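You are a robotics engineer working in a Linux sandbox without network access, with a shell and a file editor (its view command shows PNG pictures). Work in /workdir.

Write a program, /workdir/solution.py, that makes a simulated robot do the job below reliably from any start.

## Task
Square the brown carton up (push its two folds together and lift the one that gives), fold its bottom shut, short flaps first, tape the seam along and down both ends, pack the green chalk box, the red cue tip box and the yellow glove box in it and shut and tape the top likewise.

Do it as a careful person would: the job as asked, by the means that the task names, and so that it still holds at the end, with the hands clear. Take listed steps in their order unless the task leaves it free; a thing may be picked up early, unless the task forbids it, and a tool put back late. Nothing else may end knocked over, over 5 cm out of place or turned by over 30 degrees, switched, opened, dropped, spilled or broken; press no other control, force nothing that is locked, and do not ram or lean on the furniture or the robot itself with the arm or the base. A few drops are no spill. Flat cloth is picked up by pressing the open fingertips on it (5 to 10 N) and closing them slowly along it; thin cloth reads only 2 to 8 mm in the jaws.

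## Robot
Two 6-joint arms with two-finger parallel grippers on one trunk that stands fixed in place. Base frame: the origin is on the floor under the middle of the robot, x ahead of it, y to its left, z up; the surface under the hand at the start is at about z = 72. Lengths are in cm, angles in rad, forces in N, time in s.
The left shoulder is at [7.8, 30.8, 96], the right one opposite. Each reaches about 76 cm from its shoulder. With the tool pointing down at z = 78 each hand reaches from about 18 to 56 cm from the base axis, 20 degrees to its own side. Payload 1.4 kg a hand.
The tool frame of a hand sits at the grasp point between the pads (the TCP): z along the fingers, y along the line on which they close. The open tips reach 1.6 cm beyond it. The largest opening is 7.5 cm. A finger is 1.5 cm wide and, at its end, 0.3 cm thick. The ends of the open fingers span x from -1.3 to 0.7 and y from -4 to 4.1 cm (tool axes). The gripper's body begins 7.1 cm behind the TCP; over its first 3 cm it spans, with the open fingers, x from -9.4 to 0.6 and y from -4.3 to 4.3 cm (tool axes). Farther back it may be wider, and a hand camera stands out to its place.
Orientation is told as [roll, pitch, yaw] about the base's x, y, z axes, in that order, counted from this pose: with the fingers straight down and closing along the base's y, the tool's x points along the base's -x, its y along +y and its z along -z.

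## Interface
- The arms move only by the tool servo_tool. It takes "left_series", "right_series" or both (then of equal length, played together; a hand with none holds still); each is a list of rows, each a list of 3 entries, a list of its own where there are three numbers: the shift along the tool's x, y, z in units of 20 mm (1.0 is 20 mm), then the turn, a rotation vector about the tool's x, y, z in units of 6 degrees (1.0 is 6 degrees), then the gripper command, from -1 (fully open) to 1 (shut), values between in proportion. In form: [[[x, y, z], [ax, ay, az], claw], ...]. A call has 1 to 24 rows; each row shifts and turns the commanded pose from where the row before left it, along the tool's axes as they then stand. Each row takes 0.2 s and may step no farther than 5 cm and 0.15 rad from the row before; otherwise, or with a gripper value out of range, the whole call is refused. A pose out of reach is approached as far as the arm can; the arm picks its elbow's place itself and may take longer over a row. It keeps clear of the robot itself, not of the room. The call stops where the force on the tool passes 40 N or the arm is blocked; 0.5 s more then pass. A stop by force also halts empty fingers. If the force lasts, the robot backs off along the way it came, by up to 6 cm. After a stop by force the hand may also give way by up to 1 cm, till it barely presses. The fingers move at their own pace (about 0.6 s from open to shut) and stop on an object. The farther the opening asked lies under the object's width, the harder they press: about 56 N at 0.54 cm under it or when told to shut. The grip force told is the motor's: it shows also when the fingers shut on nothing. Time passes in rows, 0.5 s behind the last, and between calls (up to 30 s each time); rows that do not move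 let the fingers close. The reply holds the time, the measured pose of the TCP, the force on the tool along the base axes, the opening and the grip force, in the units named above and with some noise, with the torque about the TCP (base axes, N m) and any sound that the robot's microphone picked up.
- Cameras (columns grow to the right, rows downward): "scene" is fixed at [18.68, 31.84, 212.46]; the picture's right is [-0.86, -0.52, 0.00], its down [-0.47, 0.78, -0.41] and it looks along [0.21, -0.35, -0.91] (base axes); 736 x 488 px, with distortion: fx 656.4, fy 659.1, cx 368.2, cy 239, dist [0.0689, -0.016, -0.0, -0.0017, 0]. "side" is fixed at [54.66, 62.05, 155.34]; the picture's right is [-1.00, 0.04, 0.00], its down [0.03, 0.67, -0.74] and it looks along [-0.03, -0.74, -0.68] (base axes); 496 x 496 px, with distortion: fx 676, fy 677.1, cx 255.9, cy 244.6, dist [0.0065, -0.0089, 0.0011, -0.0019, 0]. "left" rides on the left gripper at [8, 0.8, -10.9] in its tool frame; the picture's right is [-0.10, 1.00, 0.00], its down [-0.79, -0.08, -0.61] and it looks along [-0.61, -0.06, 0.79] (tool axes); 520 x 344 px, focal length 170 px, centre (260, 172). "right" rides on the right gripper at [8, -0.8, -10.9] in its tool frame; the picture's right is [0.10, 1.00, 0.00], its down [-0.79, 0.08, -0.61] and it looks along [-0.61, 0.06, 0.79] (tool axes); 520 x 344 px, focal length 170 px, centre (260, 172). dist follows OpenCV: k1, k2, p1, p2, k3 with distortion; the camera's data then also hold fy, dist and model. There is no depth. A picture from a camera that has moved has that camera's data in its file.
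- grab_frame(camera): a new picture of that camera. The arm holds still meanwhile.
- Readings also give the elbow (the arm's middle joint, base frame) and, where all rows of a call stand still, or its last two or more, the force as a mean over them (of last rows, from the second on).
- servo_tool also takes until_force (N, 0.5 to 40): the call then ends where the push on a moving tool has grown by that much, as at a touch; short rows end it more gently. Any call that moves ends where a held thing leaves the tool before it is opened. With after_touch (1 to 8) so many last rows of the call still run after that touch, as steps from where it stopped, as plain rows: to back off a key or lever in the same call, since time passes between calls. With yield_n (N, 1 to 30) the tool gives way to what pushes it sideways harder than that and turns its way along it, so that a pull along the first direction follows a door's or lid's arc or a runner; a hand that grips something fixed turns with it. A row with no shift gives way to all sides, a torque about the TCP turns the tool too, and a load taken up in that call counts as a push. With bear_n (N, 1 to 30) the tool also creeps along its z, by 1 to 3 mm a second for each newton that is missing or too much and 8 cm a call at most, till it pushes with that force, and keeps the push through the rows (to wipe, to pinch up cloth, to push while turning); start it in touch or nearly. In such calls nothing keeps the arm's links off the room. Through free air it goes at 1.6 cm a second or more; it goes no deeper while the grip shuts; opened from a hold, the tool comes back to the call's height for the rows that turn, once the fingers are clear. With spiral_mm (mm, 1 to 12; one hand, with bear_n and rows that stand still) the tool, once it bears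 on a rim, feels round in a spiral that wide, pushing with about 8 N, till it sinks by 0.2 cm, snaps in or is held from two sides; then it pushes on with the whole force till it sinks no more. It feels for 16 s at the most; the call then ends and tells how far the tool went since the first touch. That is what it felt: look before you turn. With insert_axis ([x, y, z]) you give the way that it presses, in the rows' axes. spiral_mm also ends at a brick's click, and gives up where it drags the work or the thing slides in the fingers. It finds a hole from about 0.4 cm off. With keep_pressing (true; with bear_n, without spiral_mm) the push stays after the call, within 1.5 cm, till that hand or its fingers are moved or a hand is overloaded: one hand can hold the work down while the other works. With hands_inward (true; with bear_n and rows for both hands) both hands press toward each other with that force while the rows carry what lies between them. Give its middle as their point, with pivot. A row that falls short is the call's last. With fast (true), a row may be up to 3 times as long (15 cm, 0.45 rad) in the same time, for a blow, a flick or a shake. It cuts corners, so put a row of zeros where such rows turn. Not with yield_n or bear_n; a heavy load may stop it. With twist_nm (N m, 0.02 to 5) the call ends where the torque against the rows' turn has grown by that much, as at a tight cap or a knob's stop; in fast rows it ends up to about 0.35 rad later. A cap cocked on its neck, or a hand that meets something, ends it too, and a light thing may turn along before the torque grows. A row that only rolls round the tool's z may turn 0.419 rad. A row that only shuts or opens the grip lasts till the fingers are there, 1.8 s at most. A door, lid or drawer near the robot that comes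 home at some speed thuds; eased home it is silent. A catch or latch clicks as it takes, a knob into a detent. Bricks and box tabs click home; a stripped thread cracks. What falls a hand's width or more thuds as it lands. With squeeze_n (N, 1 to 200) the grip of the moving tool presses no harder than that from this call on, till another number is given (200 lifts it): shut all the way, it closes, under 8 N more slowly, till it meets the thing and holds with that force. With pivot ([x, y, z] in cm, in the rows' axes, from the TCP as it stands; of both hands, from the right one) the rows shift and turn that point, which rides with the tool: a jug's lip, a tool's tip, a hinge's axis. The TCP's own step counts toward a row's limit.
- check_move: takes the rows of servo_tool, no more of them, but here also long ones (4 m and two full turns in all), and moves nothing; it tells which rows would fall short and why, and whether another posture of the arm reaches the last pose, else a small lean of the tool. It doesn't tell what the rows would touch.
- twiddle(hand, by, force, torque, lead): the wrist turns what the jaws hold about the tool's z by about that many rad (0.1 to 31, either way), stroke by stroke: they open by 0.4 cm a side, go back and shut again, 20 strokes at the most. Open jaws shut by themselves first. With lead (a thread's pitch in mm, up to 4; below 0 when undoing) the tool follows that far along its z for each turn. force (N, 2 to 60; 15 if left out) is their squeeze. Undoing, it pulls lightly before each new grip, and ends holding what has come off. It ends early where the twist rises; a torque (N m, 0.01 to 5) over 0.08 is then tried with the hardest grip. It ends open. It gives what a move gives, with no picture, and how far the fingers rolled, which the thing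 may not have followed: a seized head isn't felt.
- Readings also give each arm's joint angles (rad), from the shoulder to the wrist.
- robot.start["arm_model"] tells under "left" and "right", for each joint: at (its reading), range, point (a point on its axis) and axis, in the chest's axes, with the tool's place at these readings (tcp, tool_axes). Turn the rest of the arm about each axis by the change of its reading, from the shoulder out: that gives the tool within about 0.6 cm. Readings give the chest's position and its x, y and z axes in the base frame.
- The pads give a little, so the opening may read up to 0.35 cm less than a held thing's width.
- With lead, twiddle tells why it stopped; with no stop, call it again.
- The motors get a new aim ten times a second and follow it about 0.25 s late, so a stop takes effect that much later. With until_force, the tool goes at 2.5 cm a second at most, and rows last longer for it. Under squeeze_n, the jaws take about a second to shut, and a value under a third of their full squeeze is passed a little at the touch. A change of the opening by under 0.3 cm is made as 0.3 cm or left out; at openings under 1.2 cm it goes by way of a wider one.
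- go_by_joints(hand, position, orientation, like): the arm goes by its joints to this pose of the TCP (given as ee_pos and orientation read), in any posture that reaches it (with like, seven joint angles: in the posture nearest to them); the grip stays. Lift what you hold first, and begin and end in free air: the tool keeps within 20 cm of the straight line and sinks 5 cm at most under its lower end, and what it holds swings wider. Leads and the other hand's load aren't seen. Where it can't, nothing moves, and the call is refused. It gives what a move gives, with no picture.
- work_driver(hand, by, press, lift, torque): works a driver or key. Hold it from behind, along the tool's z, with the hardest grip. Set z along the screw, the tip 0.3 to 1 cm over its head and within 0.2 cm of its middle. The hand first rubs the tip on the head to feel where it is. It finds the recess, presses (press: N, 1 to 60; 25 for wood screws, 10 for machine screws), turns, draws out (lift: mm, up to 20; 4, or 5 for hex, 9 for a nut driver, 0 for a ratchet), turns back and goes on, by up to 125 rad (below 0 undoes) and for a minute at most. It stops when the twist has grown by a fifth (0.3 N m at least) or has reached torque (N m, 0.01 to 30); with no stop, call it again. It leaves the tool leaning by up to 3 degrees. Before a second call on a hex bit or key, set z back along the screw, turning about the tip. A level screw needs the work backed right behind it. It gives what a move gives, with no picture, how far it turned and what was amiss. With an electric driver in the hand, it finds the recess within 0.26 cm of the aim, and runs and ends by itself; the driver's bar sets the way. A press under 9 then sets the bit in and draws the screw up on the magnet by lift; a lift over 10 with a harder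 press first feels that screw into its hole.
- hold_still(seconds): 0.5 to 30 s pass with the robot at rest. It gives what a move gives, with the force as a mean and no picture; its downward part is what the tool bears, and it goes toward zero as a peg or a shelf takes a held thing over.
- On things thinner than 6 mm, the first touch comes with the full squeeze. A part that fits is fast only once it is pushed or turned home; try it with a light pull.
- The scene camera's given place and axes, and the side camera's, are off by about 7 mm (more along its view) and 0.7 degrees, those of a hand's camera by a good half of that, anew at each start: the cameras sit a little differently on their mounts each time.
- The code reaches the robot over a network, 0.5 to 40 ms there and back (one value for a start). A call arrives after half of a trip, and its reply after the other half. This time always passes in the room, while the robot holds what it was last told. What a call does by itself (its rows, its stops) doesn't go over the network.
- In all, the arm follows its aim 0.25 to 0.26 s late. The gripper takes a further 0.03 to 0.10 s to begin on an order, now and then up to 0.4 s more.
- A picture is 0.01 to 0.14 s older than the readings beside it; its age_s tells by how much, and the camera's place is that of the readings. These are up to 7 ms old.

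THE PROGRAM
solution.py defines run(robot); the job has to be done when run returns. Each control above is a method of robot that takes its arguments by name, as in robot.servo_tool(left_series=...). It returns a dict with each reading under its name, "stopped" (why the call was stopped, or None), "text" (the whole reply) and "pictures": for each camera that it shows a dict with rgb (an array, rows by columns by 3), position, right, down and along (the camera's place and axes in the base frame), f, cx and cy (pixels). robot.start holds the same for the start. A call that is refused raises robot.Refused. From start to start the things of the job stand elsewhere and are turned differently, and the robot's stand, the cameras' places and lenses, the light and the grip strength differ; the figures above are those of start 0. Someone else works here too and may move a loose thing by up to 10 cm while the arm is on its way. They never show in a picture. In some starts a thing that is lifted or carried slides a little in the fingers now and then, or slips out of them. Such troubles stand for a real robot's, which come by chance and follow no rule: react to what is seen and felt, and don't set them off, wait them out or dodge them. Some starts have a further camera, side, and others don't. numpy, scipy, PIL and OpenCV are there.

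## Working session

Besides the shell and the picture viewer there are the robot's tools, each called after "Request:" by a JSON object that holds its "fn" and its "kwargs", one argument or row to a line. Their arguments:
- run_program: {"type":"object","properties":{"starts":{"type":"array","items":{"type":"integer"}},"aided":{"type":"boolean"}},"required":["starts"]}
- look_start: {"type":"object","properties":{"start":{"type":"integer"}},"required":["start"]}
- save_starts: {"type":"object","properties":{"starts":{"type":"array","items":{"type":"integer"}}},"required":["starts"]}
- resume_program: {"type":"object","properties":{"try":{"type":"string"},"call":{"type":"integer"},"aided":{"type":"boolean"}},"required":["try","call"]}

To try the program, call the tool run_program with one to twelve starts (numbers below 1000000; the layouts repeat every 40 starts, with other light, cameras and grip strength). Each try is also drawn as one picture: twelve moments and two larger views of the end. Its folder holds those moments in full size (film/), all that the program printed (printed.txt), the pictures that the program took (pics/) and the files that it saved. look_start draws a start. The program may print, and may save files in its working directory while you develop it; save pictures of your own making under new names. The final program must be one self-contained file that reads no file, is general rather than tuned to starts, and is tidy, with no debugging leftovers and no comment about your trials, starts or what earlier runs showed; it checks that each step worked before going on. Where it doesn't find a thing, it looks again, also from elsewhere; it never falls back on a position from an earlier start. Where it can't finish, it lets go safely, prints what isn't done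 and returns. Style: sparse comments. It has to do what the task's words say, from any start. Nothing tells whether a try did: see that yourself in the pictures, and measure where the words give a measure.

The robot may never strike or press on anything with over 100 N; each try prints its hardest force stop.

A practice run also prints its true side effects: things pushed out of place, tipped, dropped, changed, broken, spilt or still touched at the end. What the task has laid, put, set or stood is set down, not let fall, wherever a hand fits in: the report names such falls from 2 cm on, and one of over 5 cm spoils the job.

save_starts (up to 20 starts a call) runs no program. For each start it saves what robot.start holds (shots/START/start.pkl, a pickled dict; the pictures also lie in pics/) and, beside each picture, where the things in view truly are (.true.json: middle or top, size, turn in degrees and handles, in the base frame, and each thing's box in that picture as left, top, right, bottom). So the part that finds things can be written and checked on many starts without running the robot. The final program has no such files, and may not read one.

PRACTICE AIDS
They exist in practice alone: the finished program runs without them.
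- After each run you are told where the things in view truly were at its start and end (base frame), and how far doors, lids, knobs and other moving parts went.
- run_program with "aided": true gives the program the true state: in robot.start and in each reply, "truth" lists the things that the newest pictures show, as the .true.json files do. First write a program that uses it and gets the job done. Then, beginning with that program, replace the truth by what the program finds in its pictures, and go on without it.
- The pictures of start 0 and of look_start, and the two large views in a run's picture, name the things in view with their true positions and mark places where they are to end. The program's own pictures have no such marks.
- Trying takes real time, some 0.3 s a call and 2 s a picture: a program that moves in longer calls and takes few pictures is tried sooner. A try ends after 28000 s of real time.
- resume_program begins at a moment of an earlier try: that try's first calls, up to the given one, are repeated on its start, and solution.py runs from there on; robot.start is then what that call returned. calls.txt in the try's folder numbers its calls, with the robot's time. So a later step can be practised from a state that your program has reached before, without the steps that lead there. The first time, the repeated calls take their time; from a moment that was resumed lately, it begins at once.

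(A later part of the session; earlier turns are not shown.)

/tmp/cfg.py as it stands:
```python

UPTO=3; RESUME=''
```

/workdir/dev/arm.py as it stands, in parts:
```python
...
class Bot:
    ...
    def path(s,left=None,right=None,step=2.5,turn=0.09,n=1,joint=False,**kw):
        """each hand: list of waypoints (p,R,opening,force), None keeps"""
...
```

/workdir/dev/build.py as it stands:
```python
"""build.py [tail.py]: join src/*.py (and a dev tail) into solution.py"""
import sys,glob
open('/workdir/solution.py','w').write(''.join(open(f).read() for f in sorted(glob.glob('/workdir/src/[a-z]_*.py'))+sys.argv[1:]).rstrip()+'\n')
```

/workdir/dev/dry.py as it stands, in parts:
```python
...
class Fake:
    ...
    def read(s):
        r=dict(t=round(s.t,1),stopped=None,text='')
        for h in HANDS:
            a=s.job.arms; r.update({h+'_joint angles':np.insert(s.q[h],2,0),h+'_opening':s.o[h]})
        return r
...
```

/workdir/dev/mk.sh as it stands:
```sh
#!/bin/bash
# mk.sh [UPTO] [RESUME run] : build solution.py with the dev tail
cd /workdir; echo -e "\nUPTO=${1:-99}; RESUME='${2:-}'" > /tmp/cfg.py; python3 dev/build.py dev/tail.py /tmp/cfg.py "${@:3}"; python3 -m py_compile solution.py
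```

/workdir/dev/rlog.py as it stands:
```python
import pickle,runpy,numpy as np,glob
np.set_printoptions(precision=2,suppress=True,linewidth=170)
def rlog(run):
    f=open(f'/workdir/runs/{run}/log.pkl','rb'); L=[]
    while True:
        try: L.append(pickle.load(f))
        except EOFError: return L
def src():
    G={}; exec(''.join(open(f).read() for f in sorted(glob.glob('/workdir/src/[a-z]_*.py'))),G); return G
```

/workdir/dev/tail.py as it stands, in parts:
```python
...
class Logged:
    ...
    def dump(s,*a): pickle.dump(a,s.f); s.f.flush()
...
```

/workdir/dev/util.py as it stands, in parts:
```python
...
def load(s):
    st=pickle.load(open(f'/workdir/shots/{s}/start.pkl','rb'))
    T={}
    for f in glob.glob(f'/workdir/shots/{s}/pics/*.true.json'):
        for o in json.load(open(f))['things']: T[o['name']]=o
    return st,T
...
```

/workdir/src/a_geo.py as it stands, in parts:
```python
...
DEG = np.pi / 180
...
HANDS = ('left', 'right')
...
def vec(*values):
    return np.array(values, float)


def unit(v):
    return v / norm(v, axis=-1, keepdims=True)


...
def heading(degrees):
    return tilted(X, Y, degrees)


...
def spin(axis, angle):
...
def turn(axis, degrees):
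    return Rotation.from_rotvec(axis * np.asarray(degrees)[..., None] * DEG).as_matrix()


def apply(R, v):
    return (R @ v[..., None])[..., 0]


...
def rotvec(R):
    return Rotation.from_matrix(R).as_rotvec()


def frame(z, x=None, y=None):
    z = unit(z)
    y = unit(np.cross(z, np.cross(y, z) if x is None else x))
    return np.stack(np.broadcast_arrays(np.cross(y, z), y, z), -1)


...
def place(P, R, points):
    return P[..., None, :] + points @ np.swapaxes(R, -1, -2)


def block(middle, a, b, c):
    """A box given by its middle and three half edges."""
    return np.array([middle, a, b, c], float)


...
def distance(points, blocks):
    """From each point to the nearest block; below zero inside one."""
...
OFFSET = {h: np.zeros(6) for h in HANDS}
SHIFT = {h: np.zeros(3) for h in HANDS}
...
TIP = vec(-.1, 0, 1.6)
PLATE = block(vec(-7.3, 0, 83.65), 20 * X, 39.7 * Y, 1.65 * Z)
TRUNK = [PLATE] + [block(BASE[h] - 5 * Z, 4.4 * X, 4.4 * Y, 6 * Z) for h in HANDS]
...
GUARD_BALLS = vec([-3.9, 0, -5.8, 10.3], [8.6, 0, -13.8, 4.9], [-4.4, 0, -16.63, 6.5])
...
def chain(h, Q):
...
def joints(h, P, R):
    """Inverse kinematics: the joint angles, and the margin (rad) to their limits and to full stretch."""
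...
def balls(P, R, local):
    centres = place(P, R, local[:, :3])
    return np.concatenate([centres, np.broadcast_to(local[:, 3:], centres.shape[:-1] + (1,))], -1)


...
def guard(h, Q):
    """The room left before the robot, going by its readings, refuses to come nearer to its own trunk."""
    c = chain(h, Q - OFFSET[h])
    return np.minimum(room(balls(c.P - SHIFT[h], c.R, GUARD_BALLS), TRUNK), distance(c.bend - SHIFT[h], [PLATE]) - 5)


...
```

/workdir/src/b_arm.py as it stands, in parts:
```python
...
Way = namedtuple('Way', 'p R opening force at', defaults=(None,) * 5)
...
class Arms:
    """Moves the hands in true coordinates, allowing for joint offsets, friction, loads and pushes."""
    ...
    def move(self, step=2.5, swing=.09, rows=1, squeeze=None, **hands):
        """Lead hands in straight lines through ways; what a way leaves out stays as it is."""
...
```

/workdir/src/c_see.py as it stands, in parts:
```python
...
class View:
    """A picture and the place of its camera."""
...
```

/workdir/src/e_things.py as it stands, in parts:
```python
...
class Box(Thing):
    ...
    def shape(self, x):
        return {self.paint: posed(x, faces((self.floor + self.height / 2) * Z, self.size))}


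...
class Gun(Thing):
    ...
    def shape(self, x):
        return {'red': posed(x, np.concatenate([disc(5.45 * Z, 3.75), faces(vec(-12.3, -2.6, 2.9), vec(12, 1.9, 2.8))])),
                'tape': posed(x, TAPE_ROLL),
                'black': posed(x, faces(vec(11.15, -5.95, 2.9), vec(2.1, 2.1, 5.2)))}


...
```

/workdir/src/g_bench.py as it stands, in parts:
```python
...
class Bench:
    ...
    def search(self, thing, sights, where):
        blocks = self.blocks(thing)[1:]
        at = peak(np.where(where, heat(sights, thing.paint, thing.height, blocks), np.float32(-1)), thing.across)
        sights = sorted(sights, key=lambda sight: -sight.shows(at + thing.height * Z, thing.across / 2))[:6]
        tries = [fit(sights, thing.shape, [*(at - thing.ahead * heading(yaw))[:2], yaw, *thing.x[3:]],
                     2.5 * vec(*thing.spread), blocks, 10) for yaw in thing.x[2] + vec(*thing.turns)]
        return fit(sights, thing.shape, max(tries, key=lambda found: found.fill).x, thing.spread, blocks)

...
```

View /workdir/runs/072_start2/film.png

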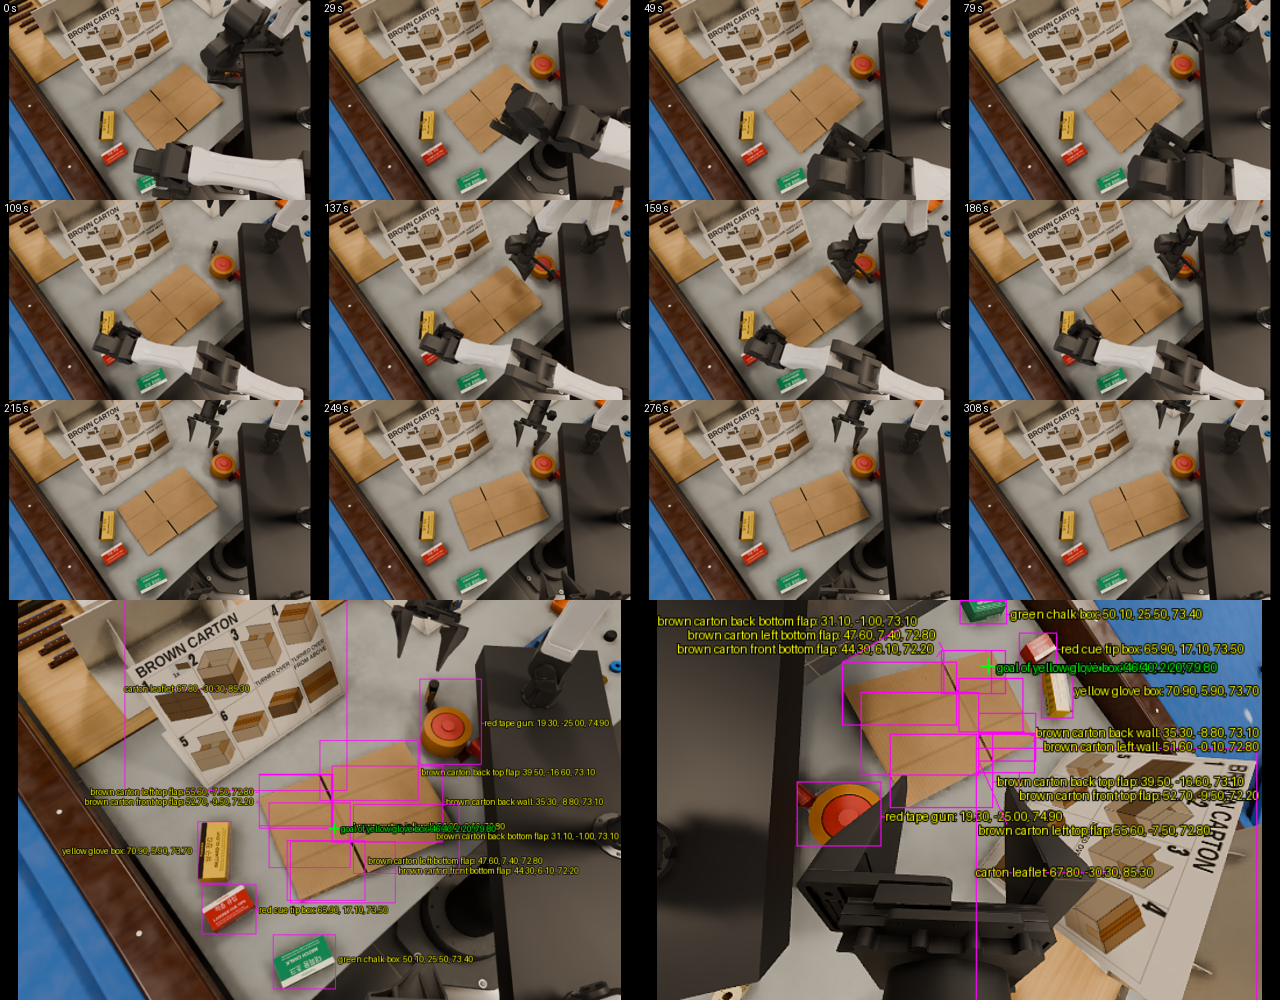

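```bash
cd /workdir
cat > dev/an.py <<'E'
import sys,os,pickle,glob,re; sys.path.insert(0,'/workdir/dev')
os.environ['OMP_NUM_THREADS']=os.environ['OPENBLAS_NUM_THREADS']='1'
from rlog import src,rlog
import numpy as np
GG=src(); globals().update(GG)
np.set_printoptions(precision=2,suppress=True,linewidth=190)
class Loader(pickle.Unpickler):
    def persistent_load(s,k): return None if k=='robot' else GG[k]
def ck(run,n):
    f=[f for f in sorted(glob.glob(f'/workdir/runs/{run}/ck*.pkl')) if int(f[-8:-4])<=n][-1]
    d=Loader(open(f,'rb')).load(); OFFSET.update(d['OFFSET']); SHIFT.update(d['SHIFT']); return d
def calls(run): return {e[0]:e for e in rlog(run) if e[1] not in('view','glance')}
def q(r,h): return np.delete(r[h+'_joint angles'],2)
def views(run,L=None):
    out={}
    for e in L or rlog(run):
        if e[1]=='view': v=View.__new__(View); v.__dict__.update(e[2]); v.rgb=cv2.imdecode(v.rgb,1); out[e[0]]=v
    return out
E
python3 - <<'E'
import sys; sys.path.insert(0,'dev')
from an import *
for s in (2,3,13):
    for n,(_,name,k,r) in calls(f'072_start{s}').items():
        for key in r:
            if 'out of reach' in key:
                h=key.split()[0]; Q=q(r,h); c=chain(h,Q); B=balls(c.P,c.R,GUARD_BALLS)
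                print(s,n,h[0],Q,c.P,'z',c.R[:,2],'x',c.R[:,0],'g',np.array([distance(B[:,:3],[b])-B[:,3] for b in TRUNK]).min(0),distance(c.bend,[PLATE]).round(1),r[key][-24:])
E
```

```text
2 127 l [-0.54  0.51  3.04 -0.98  0.51  1.31] [28.2  23.94 83.68] z [ 0.67 -0.62 -0.41] x [-0.34 -0.75  0.57] g [ 2.61  0.7  -0.11] 9.2  by 0.8 cm and 0.07 rad)
2 128 l [-0.54  0.51  3.04 -1.    0.5   1.31] [28.39 24.03 83.89] z [ 0.68 -0.61 -0.4 ] x [-0.35 -0.75  0.56] g [2.81 0.7  0.04] 9.2 by 0.7 cm and 0.052 rad)
2 129 l [-0.54  0.51  3.04 -1.    0.5   1.31] [28.39 24.03 83.89] z [ 0.68 -0.61 -0.4 ] x [-0.35 -0.75  0.56] g [2.81 0.7  0.04] 9.2 by 0.4 cm and 0.035 rad)
2 130 l [-0.54  0.51  3.04 -1.    0.5   1.31] [28.39 24.03 83.89] z [ 0.68 -0.61 -0.4 ] x [-0.35 -0.75  0.56] g [2.81 0.7  0.04] 9.2  by 1.1 cm and 0.07 rad)
2 131 l [-0.54  0.51  3.04 -1.    0.5   1.31] [28.39 24.03 83.89] z [ 0.68 -0.61 -0.4 ] x [-0.35 -0.75  0.56] g [2.81 0.7  0.04] 9.2 by 1.1 cm and 0.017 rad)
2 132 l [-0.54  0.51  3.04 -1.    0.5   1.31] [28.39 24.03 83.89] z [ 0.68 -0.61 -0.4 ] x [-0.35 -0.75  0.56] g [2.81 0.7  0.04] 9.2 by 1.8 cm and 0.017 rad)
2 148 r [ 0.42  0.33  2.72 -0.08  1.39  1.53] [ 23.52 -14.08  74.41] z [ 0.08  0.23 -0.97] x [-0.47  0.87  0.17] g [2.16 2.08 5.91] 15.7 t by 0.4 cm and 0.0 rad)
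2 167 r [ 0.4   0.31  2.73 -0.04  1.38  1.48] [ 23.12 -14.78  74.72] z [ 0.06  0.23 -0.97] x [-0.49  0.86  0.17] g [1.87 1.97 5.96] 16.0 t by 0.4 cm and 0.0 rad)
3 62 l [ 1.71  0.59  1.24  1.19  2.36 -0.66] [ 13.97 -12.18  99.98] z [ 0.69 -0.19 -0.7 ] x [0.54 0.77 0.33] g [ 2.55 22.28 12.13] 32.2 by 1.0 cm and 0.017 rad)
3 63 l [ 1.71  0.59  1.24  1.19  2.37 -0.66] [ 13.92 -12.13  99.95] z [ 0.7  -0.19 -0.69] x [0.54 0.77 0.34] g [ 2.55 22.21 12.08] 32.1 by 0.4 cm and 0.017 rad)
3 64 l [ 1.71  0.59  1.24  1.19  2.37 -0.65] [ 13.92 -12.13  99.95] z [ 0.7  -0.19 -0.69] x [0.54 0.77 0.33] g [ 2.55 22.19 12.08] 32.1 t by 0.3 cm and 0.0 rad)
3 67 l [ 1.71  0.59  1.18  1.24  2.37 -0.65] [ 14.1  -12.16 101.29] z [ 0.7  -0.18 -0.69] x [0.53 0.78 0.33] g [ 3.15 23.26 12.98] 33.4 t by 1.0 cm and 0.0 rad)
3 83 r [-0.55  0.57  2.41  0.43  1.29  0.26] [ 22.5  -33.44  74.  ] z [-0.07  0.37 -0.93] x [-0.65  0.69  0.33] g [3.03 1.85 7.91] 18.8 t by 0.4 cm and 0.0 rad)
3 112 r [-0.66  0.49  2.3   0.79  1.25  0.12] [ 21.05 -34.41  79.35] z [-0.13  0.5  -0.86] x [-0.62  0.63  0.46] g [1.23 2.36 9.26] 21.8 by 0.6 cm and 0.017 rad)
3 125 l [1.71 0.64 1.07 1.24 2.35 0.21] [ 11.06 -13.55  99.41] z [ 0.67 -0.23 -0.7 ] x [-0.02  0.94 -0.33] g [ 2.14 16.02 13.05] 34.5 by 0.4 cm and 0.035 rad)
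3 126 l [1.71 0.64 1.08 1.24 2.35 0.2 ] [ 11.09 -13.39  99.2 ] z [ 0.68 -0.23 -0.7 ] x [-0.01  0.95 -0.32] g [ 2.08 15.92 12.89] 34.2 by 1.6 cm and 0.122 rad)
3 127 l [1.71 0.64 1.08 1.24 2.35 0.2 ] [ 11.1  -13.39  99.2 ] z [ 0.68 -0.23 -0.7 ] x [-0.01  0.95 -0.32] g [ 2.08 15.93 12.89] 34.2 by 1.2 cm and 0.087 rad)
3 130 l [1.71 0.64 0.95 1.34 2.34 0.25] [ 10.97 -13.53 102.14] z [ 0.67 -0.24 -0.7 ] x [-0.05  0.93 -0.37] g [ 4.24 18.44 15.63] 37.4 t by 0.7 cm and 0.0 rad)
13 73 r [-0.3   0.65  2.43  0.46  1.18  0.33] [ 20.58 -26.49  74.  ] z [-0.23  0.47 -0.85] x [-0.7   0.53  0.48] g [2.63 1.91 8.32] 19.1 t by 0.4 cm and 0.0 rad)
```

```bash
cd /workdir && cat dev/keepfit.py; ls runs/008*; tail -32 runs/008_start*/solution.py | cut -c1-220; python3 - <<'E'
import sys; sys.path.insert(0,'dev')
from an import *
C=calls('072_start2')
for n in (122,123,124,125,126,127): r=C[n][3]; print(n,C[n][1],{k:len(v) for k,v in C[n][2].items() if 'series' in k},q(r,'left'),r['left_ee_pos'])
E
```

```text
import sys; sys.path.insert(0,'/workdir/dev')
from util import *
from kin import *
from scipy.optimize import minimize
np.set_printoptions(precision=1,suppress=True,linewidth=170)
o=pickle.load(open('runs/008_start2/chk.pkl','rb'))
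Q=A([q for q,t in o]); bad=A(['no clear' in t or 'another' in t for q,t in o])
L=[fk('right',q,True) for q in Q]; p,R,sh,el,wr,W=[A([l[i] for l in L]) for i in range(6)]
def box(P,x):
    d=np.stack([P[:,0]-x[0],-P[:,1]-x[1],np.maximum(P[:,2]-x[2],x[3]-P[:,2])],1)
    return np.linalg.norm(np.maximum(d,0),axis=1)+np.minimum(d.max(1),0)
def cl(x):
    S=x[7:].reshape(-1,4); P=[p+R@s[:3] for s in S]
    return np.stack([box(Pi,x)-s[3] for Pi,s in zip(P,S)]+[box(W,x)-x[4],box(wr,x)-x[5],box(wr*.7+el*.3,x)-x[6]],1)
def loss(x):
    c=-0.3*np.log(np.exp(-cl(x).clip(-30,30)/0.3).sum(1)); return np.logaddexp(0,np.where(bad,c,-c)/0.3).mean()
for n in (2,3,5):
  rs=[]
  for _ in range(3):
    x0=np.r_[13,40,88,82,4,4,4,A([[-4,0,-6,7],[8,0,-11,3],[0,0,0,3],[-4,4,-6,5],[-4,-4,-6,5]])[:n].ravel()]
    rs.append(minimize(loss,x0+np.random.randn(len(x0)),method='BFGS',options=dict(maxiter=150)))
  r=min(rs,key=lambda r:r.fun); x=r.x; c=cl(x); print(x[:7],x[7:].reshape(-1,4).tolist().__repr__()[:0],x[7:].reshape(-1,4),r.fun,((c.min(1)<0)!=bad).mean(),np.bincount(c.argmin(1)[bad]))
calls.txt
chk.pkl
film
film.png
pics
printed.txt
solution.py
import sys,os,time
sys.path.insert(0,'/workdir/dev')
from lib import *
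def run(robot):
    b=Bot(robot); rng=np.random.default_rng(0)
    b.goq(left=([30,38,100],rz(0.3)@DOWN),right=([35,-38,88],DOWN))
    out=[]
    while len(out)<1500:
        p=A([rng.uniform(0,32),rng.uniform(-58,-5),rng.uniform(73,80 if rng.random()<.7 else 100)])
        R=rm(np.r_[rng.normal(0,0.55,2),0])@rz(rng.uniform(-3.1,3.1))@DOWN
        q,m=ik('right',p,R)
        if m<0.03: continue
        q0=ik('right',*b.cmd['right'])[0]
        r=robot.check_move(right_series=b.rows('right',[(*fk('right',q0+(q-q0)*k/3),-1) for k in (1,2,3)]))
        out.append((q,r['text']))
    pickle.dump(out,open('chk.pkl','wb'))Traceback (most recent call last):
  File "<stdin>", line 4, in <module>
  File "/workdir/dev/an.py", line 13, in q
    def q(r,h): return np.delete(r[h+'_joint angles'],2)
                                 ~^^^^^^^^^^^^^^^^^^^
KeyError: 'left_joint angles'
```

```bash
cd /workdir && cat > /tmp/g.py <<'E'

import pickle
def run(robot):
    a=Arms(robot); rng=np.random.default_rng(int(abs(robot.start['pictures']['scene']['position'][0])*1000)); out=[]
    a.move(left=Way(vec(36,45,104)),right=Way(vec(38,-34,104)))
    h='right'; q0=a.sent[h]
    while len(out)<700:
        R=turn(heading(rng.uniform(0,360)),rng.uniform(0,65))@spin(2,rng.uniform(-3.14,3.14))@frame(-Z,x=-X)
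        p=vec(42,rng.uniform(-58,5),rng.uniform(73,80 if rng.random()<.6 else 102)); d=unit(-X+rng.normal(size=3)*[0,.25,.1])
        P=p+d*np.arange(0,40,.5)[:,None]; Q,m=joints(h,P,np.broadcast_to(R,(len(P),3,3))); g=guard(h,Q)
        i=np.argmax(g<4)
        if i==0 or i+20>len(P) or m[i:i+20].min()<.04 or P[i+19,2]<72: continue
        c=chain(h,np.vstack([np.linspace(q0,Q[i],5),Q[i+1:i+20]])); back=np.swapaxes(c.R[:-1],1,2)
        rows=[[s.tolist(),t.tolist(),-1] for s,t in zip((back@np.diff(c.P,axis=0)[...,None])[...,0]/2,rotvec(back@c.R[1:])/(6*DEG))]
        try: r=robot.check_move(right_series=rows)
        except robot.Refused: continue
        out.append((Q[i:i+20],r['text']))
    pickle.dump(out,open('chk.pkl','wb'))
E
python3 dev/build.py /tmp/g.py; cat >> dev/an.py <<'E'
def moves(run,a,b,hands=HANDS,frame_=None):
    """tip positions after calls a..b in a frame (origin, axes)"""
    ck(run,a); C=calls(run); o,A=frame_ or (0*Z,np.eye(3))
    for n in range(a,b+1):
        if n in C and 'left_joint angles' in C[n][3]:
            r=C[n][3]; s=''
            for h in hands: c=chain(h,q(r,h)+OFFSET[h]); s+=' %s tip%s F%s w%.1f'%(h[0],(c.P+c.R@TIP-o)@A,np.round(vec(*r[h+'_force'])@A),r[h+'_opening'])
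            print(n,'%.0f'%r['t'],s)
    for h in hands: print(h,'z',c.R[:,2]@A if h==hands[-1] else chain(h,q(r,h)+OFFSET[h]).R[:,2]@A,'x',chain(h,q(r,h)+OFFSET[h]).R[:,0]@A)
def glances(run): return {e[0]:e[2] for e in rlog(run) if e[1]=='glance'}
def flatframe(run,n):
    f=glances(run)[n]['T']['brown carton']; return vec(*f['centre'][:2],72),spin(2,f['yaw']*DEG)
E
python3 - <<'E'
import sys; sys.path.insert(0,'dev')
from an import *
for run,n in (('072_start0',71),('072_start2',57),('072_start13',105),('072_start13',140)):
    print(run); moves(run,n+2,n+8,frame_=flatframe(run,n))
E
```

```text
072_start0
73 146  l tip[-12.44   0.25   0.15] F[  1. -15.   5.] w0.0 r tip[27.46  0.41 -0.17] F[ 1. -0. 10.] w0.0
74 146  l tip[-12.42   0.31   0.34] F[-1. -6.  0.] w0.0 r tip[27.37  0.44  0.06] F[-0.  5. -2.] w0.0
75 148  l tip[-11.35   1.08   0.63] F[-3. 11. -3.] w0.0 r tip[26.07  0.19  0.07] F[ 4. -3.  0.] w0.0
76 151  l tip[-9.99  1.11  0.77] F[-21.   2.   0.] w0.0 r tip[25.43  0.13  0.21] F[22. -5.  1.] w0.0
77 153  l tip[-9.99  1.11  0.77] F[-20.   5.  -1.] w0.0 r tip[25.4   0.13  1.7 ] F[20. -2. -5.] w0.0
78 158  l tip[-12.76   1.31   0.34] F[-7.  4.  1.] w0.0 r tip[21.18 -2.13 13.49] F[22. -6.  6.] w0.0
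79 159  l tip[-13.07   1.31   0.32] F[-5. -4.  4.] w0.0 r tip[12.93 -1.1  14.03] F[ 5. -3.  2.] w0.0
left z [ 0.32  0.66 -0.68] x [ 0.47 -0.73 -0.49]
right z [-0.08 -0.03 -1.  ] x [ 0.03 -1.    0.03]
072_start2
59 117  l tip[-12.17   0.87   0.16] F[  7. -11.   6.] w0.0 r tip[28.17 -0.09  0.09] F[ 5.  3. 17.] w0.0
60 118  l tip[-12.22   1.02   0.42] F[ 2. -4. -0.] w0.0 r tip[28.15 -0.09  0.18] F[-0.  3. -4.] w0.0
61 119  l tip[-11.61   1.32   0.49] F[-9.  8. -4.] w0.0 r tip[26.04 -0.04  0.39] F[ 5. -1.  3.] w0.0
62 122  l tip[-10.39   1.39   0.41] F[-22.   2.  -0.] w0.0 r tip[25.38  0.11  0.52] F[23. -1.  1.] w0.0
63 124  l tip[-10.41   1.39   0.4 ] F[-22.   3.  -0.] w0.0 r tip[25.24  0.2   2.19] F[19.  0. -6.] w0.0
64 129  l tip[-11.5    1.25   0.33] F[-7.  4.  1.] w0.0 r tip[23.25 -2.57 12.84] F[22. -2.  4.] w0.0
65 130  l tip[-11.95   1.26   0.27] F[-6.  1.  1.] w0.0 r tip[22.36 -2.8  13.67] F[25. -3.  5.] w0.0
left z [ 0.36  0.64 -0.68] x [ 0.44 -0.76 -0.48]
right z [ 0.23 -0.08 -0.97] x [ 0.03 -1.    0.09]
072_start13Traceback (most recent call last):
  File "<stdin>", line 4, in <module>
  File "/workdir/dev/an.py", line 30, in flatframe
    f=glances(run)[n]['T']['brown carton']; return vec(*f['centre'][:2],72),spin(2,f['yaw']*DEG)
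      ~~~~~~~~~~~~^^^
KeyError: 105
```

Request:
{"fn": "run_program", "kwargs": {
  "starts": [2],
  "aided": true
}}

```text
start 2: the program ran to its end; ended at 21 s after 701 calls; force stops 0; side effects: none; picture: runs/073_start2/film.png
truly, at the start (base frame, cm): brown carton middle [49.1, -1.1, 72.2], turned -135.0 degrees; green chalk box middle [50.1, 25.5, 73.4], turned 30.0 degrees; brown carton inside top [46.0, 2.1, 79.8], turned -135.0 degrees; red cue tip box middle [65.9, 17.1, 73.5], turned -142.0 degrees; yellow glove box middle [70.9, 5.9, 73.7], turned -83.0 degrees; brown carton back bottom flap middle [32.3, -5.4, 73.1], turned to 0.0 degrees (shut 90.0, open 0.0); brown carton left bottom flap middle [45.6, 7.4, 72.8], turned to 0.0 degrees (shut 90.0, open 0.0); brown carton right bottom flap middle [30.1, -8.1, 72.4], turned to -0.0 degrees (shut 90.0, open 0.0); brown carton front bottom flap middle [42.9, 5.2, 72.2], turned to 0.0 degrees (shut 90.0, open 0.0); brown carton back wall middle [38.5, -11.7, 73.1], turned to 178.0 degrees (shut 90.0, open 0.0); red tape gun middle [19.7, -24.6, 74.9], turned -45.0 degrees; brown carton left wall middle [51.6, 1.4, 72.8], turned to 2.0 degrees (shut 90.0, open 0.0); brown carton back top flap middle [44.8, -17.9, 73.1], turned to 0.0 degrees (shut 90.0, open 0.0); brown carton front top flap middle [55.4, -7.3, 72.2], turned to 0.0 degrees (shut 90.0, open 0.0); brown carton left top flap middle [57.6, -4.6, 72.8], turned to 0.0 degrees (shut 90.0, open 0.0)
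truly, at the end (base frame, cm): brown carton middle [49.1, -1.1, 72.2], turned -135.0 degrees; green chalk box middle [50.1, 25.5, 73.4], turned 30.0 degrees; brown carton inside top [46.0, 2.1, 79.8], turned -135.0 degrees; red cue tip box middle [65.9, 17.1, 73.5], turned -142.0 degrees; yellow glove box middle [70.9, 5.9, 73.7], turned -83.0 degrees; brown carton back top flap middle [44.8, -17.9, 73.1], turned to 0.0 degrees (shut 90.0, open 0.0); carton leaflet middle [67.8, -30.3, 85.3], turned -135.0 degrees; red tape gun middle [19.7, -24.6, 74.9], turned -45.0 degrees; brown carton back wall middle [38.5, -11.7, 73.1], turned to 178.0 degrees (shut 90.0, open 0.0); brown carton right bottom flap middle [30.1, -8.1, 72.4], turned to -0.0 degrees (shut 90.0, open 0.0); brown carton back bottom flap middle [32.3, -5.4, 73.1], turned to 0.0 degrees (shut 90.0, open 0.0); brown carton front top flap middle [55.4, -7.3, 72.2], turned to 0.0 degrees (shut 90.0, open 0.0)
truly, parts that move: brown carton back bottom flap turns from 90 (shut) to 0 (open) degrees: 0 at the start, 0 to 0 on the way, 0 at the end; brown carton left bottom flap turns from 90 (shut) to 0 (open) degrees: 0 at the start, 0 to 0 on the way, 0 at the end; brown carton right bottom flap turns from 90 (shut) to 0 (open) degrees: -0 at the start, -0 to -0 on the way, -0 at the end; brown carton front bottom flap turns from 90 (shut) to 0 (open) degrees: 0 at the start, 0 to 0 on the way, 0 at the end; brown carton back wall turns from 90 (shut) to 0 (open) degrees: 178 at the start, 178 to 178 on the way, 178 at the end; brown carton left wall turns from 90 (shut) to 0 (open) degrees: 2 at the start, 2 to 2 on the way, 2 at the end; brown carton back top flap turns from 90 (shut) to 0 (open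) degrees: 0 at the start, 0 to 0 on the way, 0 at the end; brown carton front top flap turns from 90 (shut) to 0 (open) degrees: 0 at the start, 0 to 0 on the way, 0 at the end
```

```bash
cd /workdir && cat runs/017_start2/printed.txt | cut -c1-200 | tail -16; tail -25 runs/017_start2/solution.py | cut -c1-250; python3 - <<'E'
import sys; sys.path.insert(0,'dev')
from an import *
o=pickle.load(open('runs/073_start2/chk.pkl','rb'))
for Q,t in o[:3]: print(t[:600]); print()
E
```

```text
72.03593314907856 72.67535761423134
[1 ] t=9.8 [49.2, -1.0, 72.2] -135.0 0 bb=0 bt=0 bw=178 fb=0 ft=0 lb=0 lt=0 lw=2 rb=-0 rw=2
MARK  10.6
at l at [55.49  7.64 73.62] err [-0.52 -0.46 -0.12] rot [-0.7  0.6 -0.5] F [11.4, 14.6, 1.2] open 0.0
at r at [ 30.87 -19.19  74.42] err [0.54 0.53 0.34] rot [ 1.4 -0.9 -0.1] F [-17.7, -16.0, 5.0] open 0.0
[2 ] t=13.4 [49.2, -1.0, 72.2] -135.0 0 bb=0 bt=0 bw=178 fb=0 ft=0 lb=0 lt=0 lw=2 rb=-0 rw=2
1 l at [55.49  7.63 73.62] err [-0.52 -0.47 -0.12] rot [-0.7  0.6 -0.5] F [7.5, 15.4, 1.8] open 0.0
1 r at [ 30.92 -19.18  74.97] err [ 0.58  0.54 -0.11] rot [ 1.5 -1.2 -0.1] F [-13.2, -15.6, -5.8] open 0.0
[3 ] t=14.4 [49.2, -1.0, 72.3] -135.0 1 bb=0 bt=0 bw=178 fb=0 ft=0 lb=0 lt=0 lw=2 rb=-0 rw=2
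2 l at [55.48  7.62 73.62] err [-0.53 -0.48 -0.12] rot [-0.7  0.6 -0.5] F [8.0, 15.5, 1.1] open 0.0
2 r at [ 30.99 -19.16  75.97] err [ 0.66  0.57 -0.11] rot [ 1.6 -1.7 -0.1] F [-14.2, -14.0, -5.2] open 0.0
[4 ] t=15.4 [49.3, -1.0, 72.2] -135.0 0 bb=0 bt=-0 bw=172 fb=0 ft=0 lb=0 lt=0 lw=8 rb=-0 rw=8
3 l at [55.47  7.61 73.62] err [-0.54 -0.49 -0.12] rot [-0.7  0.6 -0.5] F [8.5, 13.7, 0.7] open 0.0
3 r at [ 31.13 -19.14  77.02] err [ 0.8   0.58 -0.06] rot [ 1.7 -2.1 -0.1] F [-14.2, -13.7, -4.7] open 0.0
[5 ] t=16.4 [49.3, -1.0, 72.2] -135.0 0 bb=0 bt=-0 bw=168 fb=0 ft=0 lb=0 lt=0 lw=12 rb=-0 rt=-0 rw=12
MARK  17.1
import sys,os,time
sys.path.insert(0,'/workdir/dev')
from arm import *
def run(robot):
    b=Bot(robot)
    c=A([49.1,-1.1,72.]); e=rz(-135*D)@[1,0,0]; t=np.cross(Z,e)
    RL=frame(-Z+0.6*e+0.7*t,x=-t+.15*e); RR=frame(-Z-0.15*e,x=-t)
    far=c-11*e+.4*Z; near=c+26.2*e+.5*Z
    b.goq(left=(tip(far-2*e+2*Z,RL),RL,0),right=(tip(near+2*e+2*Z,RR),RR,0))
    b.touch(up=.3); 
    b.go(left=[b.goal('left')[0]+1.8*e-.1*Z],right=[tip(near,RR)],step=.5);  print(b.low('left'),b.low('right'))
    b.go(left=[None,None,None,5*e-3*Z],right=[None,None,None,-5*e]); b.show('at');print(b.low('left'),b.low('right')); b.snap(cams=('side','right','left'))
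    b.mark()
    b.go(left=[None,None,None,21*e-3*Z],right=[None,None,None,-21*e]); b.show('at'); b.snap()
    p=b.goal('right')[0]
    for a in (1,2,3,4,6):
        b.go(right=[p+a*Z],step=.7); b.show(a); b.snap()
        if b.truth['brown carton left wall']['now']>8 or b.last['stopped']: break
    b.mark()
right hand would fall short: row 13, 14, 15, 16, 17, 18, 19, 20, 21, 22, 23 (row 13: the arm would meet the robot's body; short by 0.4 cm and 0.0 rad; no clear posture reaches the last pose from here)

right hand would fall short: row 13, 14, 15, 16, 17, 18, 19, 20, 21, 22, 23 (row 13: the arm would meet the robot's body; short by 0.3 cm and 0.0 rad; no clear posture reaches the last pose from here)

every row is in reach
```

```bash
cd /workdir && cat > dev/keepfit2.py <<'E'
from an import *
import collections
o=pickle.load(open('/workdir/runs/073_start2/chk.pkl','rb')); edge=[];free=[];why=collections.Counter()
for Q,t in o:
    m=re.search(r'\(row (\d+): ([^;]*); short by ([\d.]+)',t)
    if not m: free.append(Q[-1]); continue
    why[m[2]]+=1; k=int(m[1])-4
    if 'body' in m[2] and k>=1: edge.append(Q[k]+(Q[k-1]-Q[k])*min(float(m[3])/.5,1))
    elif 'body' in m[2]: why['early']+=1
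edge,free=np.array(edge),np.array(free); print(why,len(edge),len(free))
c=chain('right',edge); g=guard('right',edge); print('old',np.percentile(g,[1,5,25,50,75,95,99]))
def parts(x,c):
    S=x[5:].reshape(-1,4); pl=block(vec(x[0]-20,0,(x[2]+x[3])/2),20*X,x[1]*Y,(x[2]-x[3])/2*Z); B=balls(c.P,c.R,S)
    def d(P,b): e=abs(P-b[0])-np.diag(b[1:]); return norm(np.maximum(e,0),axis=-1)+np.minimum(e.max(-1),0)
    return np.c_[np.minimum(d(B[...,:3],pl),d(B[...,:3],TRUNK[2]))-B[...,3],d(c.bend,pl)-x[4]]
cf=chain('right',free)
from scipy.optimize import least_squares
best=[]
for n in (3,4,5,6):
  rs=[]
  for _ in range(6):
    x0=np.r_[12.7,39.7,85.3,82,5,vec([-3.9,0,-5.8,10.3],[8,0,-11,6],[-4.4,0,-16.6,6.5],[8.6,0,-13.8,4.9],[0,0,0,4],[-4,0,-12,6])[:n].ravel()]; x0[5:]+=np.random.randn(4*n)*.7
    rs.append(least_squares(lambda x:np.r_[parts(x,c).min(1),np.minimum(parts(x,cf).min(1),0),(x[:4]-x0[:4])*.3],x0,loss='soft_l1',f_scale=.2))
  r=min(rs,key=lambda r:r.cost); x=r.x; p=parts(x,c); print(n,x[:5],x[5:].reshape(-1,4).round(1).tolist(),np.percentile(p.min(1),[1,5,50,95,99]),np.bincount(p.argmin(1)))
E
cd dev && python3 keepfit2.py
```

```text
Counter({"the arm would meet the robot's body": 602, 'early': 1}) 601 98
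old [-3.84 -2.47 -0.36  0.57  1.2   2.19  3.03]
3 [15.72 41.83 84.49 80.53  5.72] [[-4.1, -0.1, -4.6, 8.0], [8.3, -0.8, -11.8, 2.7], [-4.5, -0.2, -16.4, 4.6]] [-2.18 -1.43  0.02  1.16  1.83] [425 159  11   6]
4 [15.74 41.84 84.46 80.65  5.72] [[-4.1, -0.1, -4.7, 8.0], [7.9, -0.5, -12.8, 2.1], [-4.5, -0.2, -16.4, 4.6], [8.4, -0.8, -11.7, 2.6]] [-2.15 -1.42  0.01  1.15  1.81] [424  18  11 142   6]
5 [15.8  41.89 84.46 80.51  5.68] [[-4.1, -0.2, -5.4, 7.9], [7.9, -0.4, -12.9, 2.0], [-4.4, -0.2, -16.4, 4.5], [8.4, -0.8, -11.7, 2.6], [-1.2, 2.1, 0.0, 3.6]] [-1.98 -1.25  0.03  1.    1.8 ] [376  18  10 140  51   6]
6 [15.79 41.91 84.45 80.48  5.69] [[-4.1, -0.2, -5.4, 7.9], [7.6, -0.4, -13.1, 1.9], [-4.5, -0.0, -16.4, 4.5], [8.4, -0.8, -11.7, 2.6], [-1.2, 2.1, 0.1, 3.6], [-4.7, -0.4, -12.2, 4.1]] [-1.98 -1.25  0.03  1.    1.8 ] [376  17   9 142  51   0   6]
```

```bash
cd /workdir && cat > /tmp/p.py <<'E'
import sys; sys.path.insert(0,'/workdir/dev')
exec(open('/workdir/dev/keepfit2.py').read().split('def parts')[0])
im=np.full((900,1200,3),255,np.uint8)
B=balls(c.P,c.R,GUARD_BALLS); D=distance(B[...,:3],TRUNK)-B[...,3]; k=D.argmin(1)
for b,kk,gg in zip(B,k,g):
    p=b[kk]; col=cv2.applyColorMap(np.uint8([[np.clip(128+gg*50,0,255)]]),2)[0,0].tolist(); o=0 if kk==0 else 450
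    cv2.circle(im,(int(-p[1]*10+80),int(o+420-p[0]*14)),4,col,-1); cv2.circle(im,(int(780+p[0]*14),int(o+440-(p[2]-72)*10)),4,col,-1)
for o in (0,450):
    cv2.rectangle(im,(0,int(o+420-12.7*14)),(477,o+440),(0,0,0)); cv2.rectangle(im,(760,o+440-133),(int(780+12.7*14),o+440-100),(0,0,0))
cv2.imwrite('/workdir/v/a.jpg',im)
E
python3 /tmp/p.py
```

```text
Counter({"the arm would meet the robot's body": 602, 'early': 1}) 601 98
old [-3.84 -2.47 -0.36  0.57  1.2   2.19  3.03]
```

View /workdir/v/a.jpg

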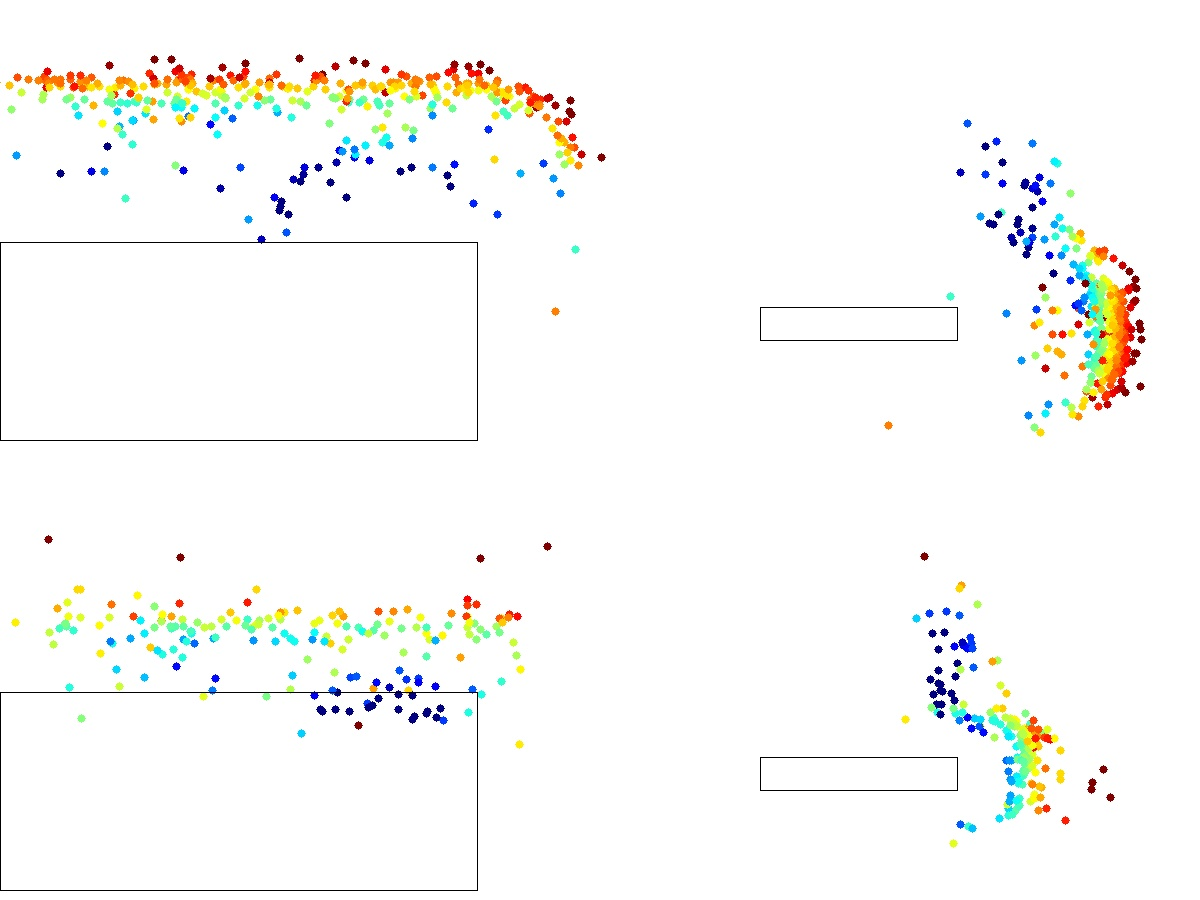

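```bash
cd /workdir && cat > dev/keepfit3.py <<'E'
exec(open('/workdir/dev/keepfit2.py').read().split('def parts')[0])
from scipy.optimize import least_squares
cf=chain('right',free)
def sat(P,R,lo,hi,blo,bhi,mode):
    m=P+R@((lo+hi)/2); a=(hi-lo)/2; d=m-(blo+bhi)/2; b=(bhi-blo)/2
    ax=[np.broadcast_to(np.eye(3),R.shape)]
    if mode>=1: ax.append(np.swapaxes(R,1,2))
    if mode>=2: ax.append(unit(np.cross(np.eye(3)[None,:,None],np.swapaxes(R,1,2)[:,None]).reshape(-1,9,3)+1e-9))
    ax=np.concatenate(ax,1)
    return (abs(apply(ax,d))-abs(ax)@b-abs(ax@R)@a).max(1)
def parts(x,c,mode):
    S=x[10:].reshape(-1,2,3); bodies=[(vec(-30,-x[1],x[3]),vec(x[0],x[1],x[2])),(vec(6-x[4],-30-x[5],80),vec(6+x[4],-30+x[5],x[6]))]
    return np.array([np.min([sat(c.P,c.R,*s,*b,mode) for b in bodies],0) for s in S]+[np.min([sat(c.bend,c.wrist,vec(-x[7],-x[8],-x[9]),vec(10,x[8],x[9]),*b,mode) for b in bodies],0)]).T
for mode in (1,2):
  for n in (2,3,4):
    x0=np.r_[14.7,41.7,87.3,80,5,5,97,3,3,3,vec([-9.4,-4.3,-11,.6,4.3,-7],[-9.4,-4,-7,.6,4,1.6],[0,-2,-12.5,9.5,1,-9.5],[-8,-3,-20,-1,3,-11])[[0,2,1,3][:n]].ravel()]
    if n==2: x0[15]=1.6
    r=least_squares(lambda x:np.r_[parts(x,c,mode).min(1),np.minimum(parts(x,cf,mode).min(1),0),(x-x0)*.03],x0,loss='soft_l1',f_scale=.2,max_nfev=60)
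    x=r.x; p=parts(x,c,mode); print(mode,n,x[:10].round(1),x[10:].reshape(-1,6).round(1).tolist(),np.percentile(p.min(1),[1,5,50,95,99]),np.bincount(p.argmin(1)))
E
cd dev && python3 keepfit3.py
```

```text
Counter({"the arm would meet the robot's body": 602, 'early': 1}) 601 98
old [-3.84 -2.47 -0.36  0.57  1.2   2.19  3.03]
1 2 [ 17.7  43.6  86.1  80.3   7.    4.3 100.    0.6   2.4   0.1] [[-8.1, -4.7, -6.6, -0.3, 4.8, -2.4], [6.6, -0.8, -12.4, 8.7, -0.4, -11.1]] [-1.97 -1.25  0.02  1.34  2.5 ] [414 169  18]
1 3 [16.8 43.4 85.5 80.5  5.8  4.1 99.3  3.1  3.   0.8] [[-8.8, -5.8, -6.5, 0.3, 5.8, -5.2], [6.3, -1.4, -12.7, 9.4, 0.1, -10.9], [-0.7, -4.0, -3.1, 0.2, 4.1, 1.1]] [-1.87 -1.03  0.02  0.84  1.48] [291 162 129  19]
1 4 [16.8 43.4 85.6 80.5  5.8  4.  99.3  0.3  3.2  0.7] [[-8.8, -5.8, -6.5, 0.3, 5.8, -5.2], [6.4, -1.4, -12.7, 9.5, 0.1, -10.9], [-0.7, -4.0, -3.0, 0.2, 4.1, 1.1], [-1.8, -1.3, -14.0, 1.7, 3.9, -16.0]] [-1.84 -1.04  0.02  0.84  1.48] [291 159 129   5  17]
2 2 [ 16.7  43.3  85.9  79.9   5.8   4.1 102.1   3.    2.2   2.5] [[-8.9, -5.5, -7.6, 0.4, 5.6, -1.2], [-0.0, -1.6, -12.9, 9.6, 0.0, -11.3]] [-1.97 -1.17  0.03  0.97  2.04] [414 167  20]
2 3 [16.2 43.1 85.9 79.4  5.5  3.7 99.9  3.   2.3  3.3] [[-9.2, -6.4, -7.0, 0.7, 6.4, -4.8], [-0.0, -1.9, -13.1, 10.0, 0.3, -11.3], [-1.3, -4.5, -7.3, 0.8, 4.6, 1.4]] [-1.47 -0.54  0.01  0.63  1.19] [283 161 136  21]
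2 4 [16.2 43.1 85.9 79.4  5.5  3.7 99.9  3.3  2.2  3.2] [[-9.3, -6.4, -7.0, 0.7, 6.4, -4.8], [-0.0, -1.9, -13.1, 10.0, 0.3, -11.3], [-1.3, -4.5, -7.3, 0.8, 4.6, 1.4], [-0.2, -2.4, -24.9, -3.8, 0.9, -9.3]] [-1.47 -0.5   0.01  0.6   1.2 ] [285 162 136   3  15]
```

```bash
cd /workdir && cat > dev/keepfit4.py <<'E'
exec(open('/workdir/dev/keepfit2.py').read().split('def parts')[0])
from scipy.optimize import least_squares
cf=chain('right',free)
def d(P,lo,hi): e=np.maximum(lo-P,P-hi); return norm(np.maximum(e,0),axis=-1)+np.minimum(e.max(-1),0)
def pts(x):
    k=x[8:]; corner=[]; 
    S=k[:-15].reshape(-1,2,3); L=np.vstack([np.linspace(a,b,4) for a,b in S]); L=np.vstack([L,L*[1,-1,1]])
    return np.vstack([L,np.linspace(k[-15:-12],k[-12:-9],3),k[-9:].reshape(3,3)])
def parts(x,c):
    P=np.concatenate([place(c.P,c.R,pts(x)),c.cuff[:,None],c.bend[:,None]],1); r=np.zeros(P.shape[1]); r[-2:]=x[6:8]
    return np.minimum(d(P,vec(-30,-x[1],x[3]),vec(x[0],x[1],x[2])),d(P,vec(0,-30-x[4],80),vec(6+x[4],-30+x[4],x[5])))-r-3
x0=np.r_[13,40,85.3,82,3,98,3,3,.5,4.3,1.6,.5,6,-7, -1,4.3,1.4,-9,6,-4.5, -9,6,-4.5,-9,6,-7.5, 0,-.8,-12,9.5,-.8,-12, 9.5,-2,-11, 9.5,.4,-11, 9,-.8,-13.3]
r=least_squares(lambda x:np.r_[parts(x,c).min(1),np.minimum(parts(x,cf).min(1),0),(x-x0)*.05],x0,loss='soft_l1',f_scale=.2,max_nfev=80)
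x=r.x; p=parts(x,c); print(x[:8].round(1),x[8:].reshape(-1,3).round(1).tolist(),np.percentile(p.min(1),[1,5,50,95,99]),np.bincount(p.argmin(1)))
for s in (2,3,13):
    for n,(_,name,k,rr) in calls(f'072_start{s}').items():
        if any(key.startswith('right hand out') for key in rr): pp=parts(x,chain('right',q(rr,'right')[None])); print(pp.min().round(1),pp.argmin(),end='; ')
E
cd dev && python3 keepfit4.py
```

```text
Counter({"the arm would meet the robot's body": 602, 'early': 1}) 601 98
old [-3.84 -2.47 -0.36  0.57  1.2   2.19  3.03]
[ 14.5  42.   84.7  80.4   3.2 100.1   2.5   3.6] [[-0.1, 3.9, -1.1], [-0.2, 5.5, -5.8], [-0.2, 3.6, 0.7], [-4.7, 5.6, -6.3], [-8.6, 5.2, -5.4], [-8.6, 5.4, -6.2], [-1.6, -2.3, -11.7], [8.7, -0.5, -12.3], [9.0, -1.4, -12.1], [9.1, -0.4, -12.2], [8.4, -0.6, -12.8]] [-1.27 -0.47  0.01  0.44  1.08] [12 12 11 61 47  5  6 14 38  1  0 44  9 11 15 46 38  0  2 14  6  2  1 19  1  1  3 72 76 13 15  6]
0.9 27; 0.7 15; 0.8 27; 0.2 15; 1.0 27; 
```

```bash
cd /workdir && sed -i 's/right=Way(vec(38,-34,104)))/right=Way(vec(38,-34,104),None,0))/; s/t.tolist(),-1\]/t.tolist(),1]/; s/np.argmax(g<4)/np.argmax(g<3.5)/' /tmp/g.py && python3 dev/build.py /tmp/g.py
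```

```text
(no output)
```

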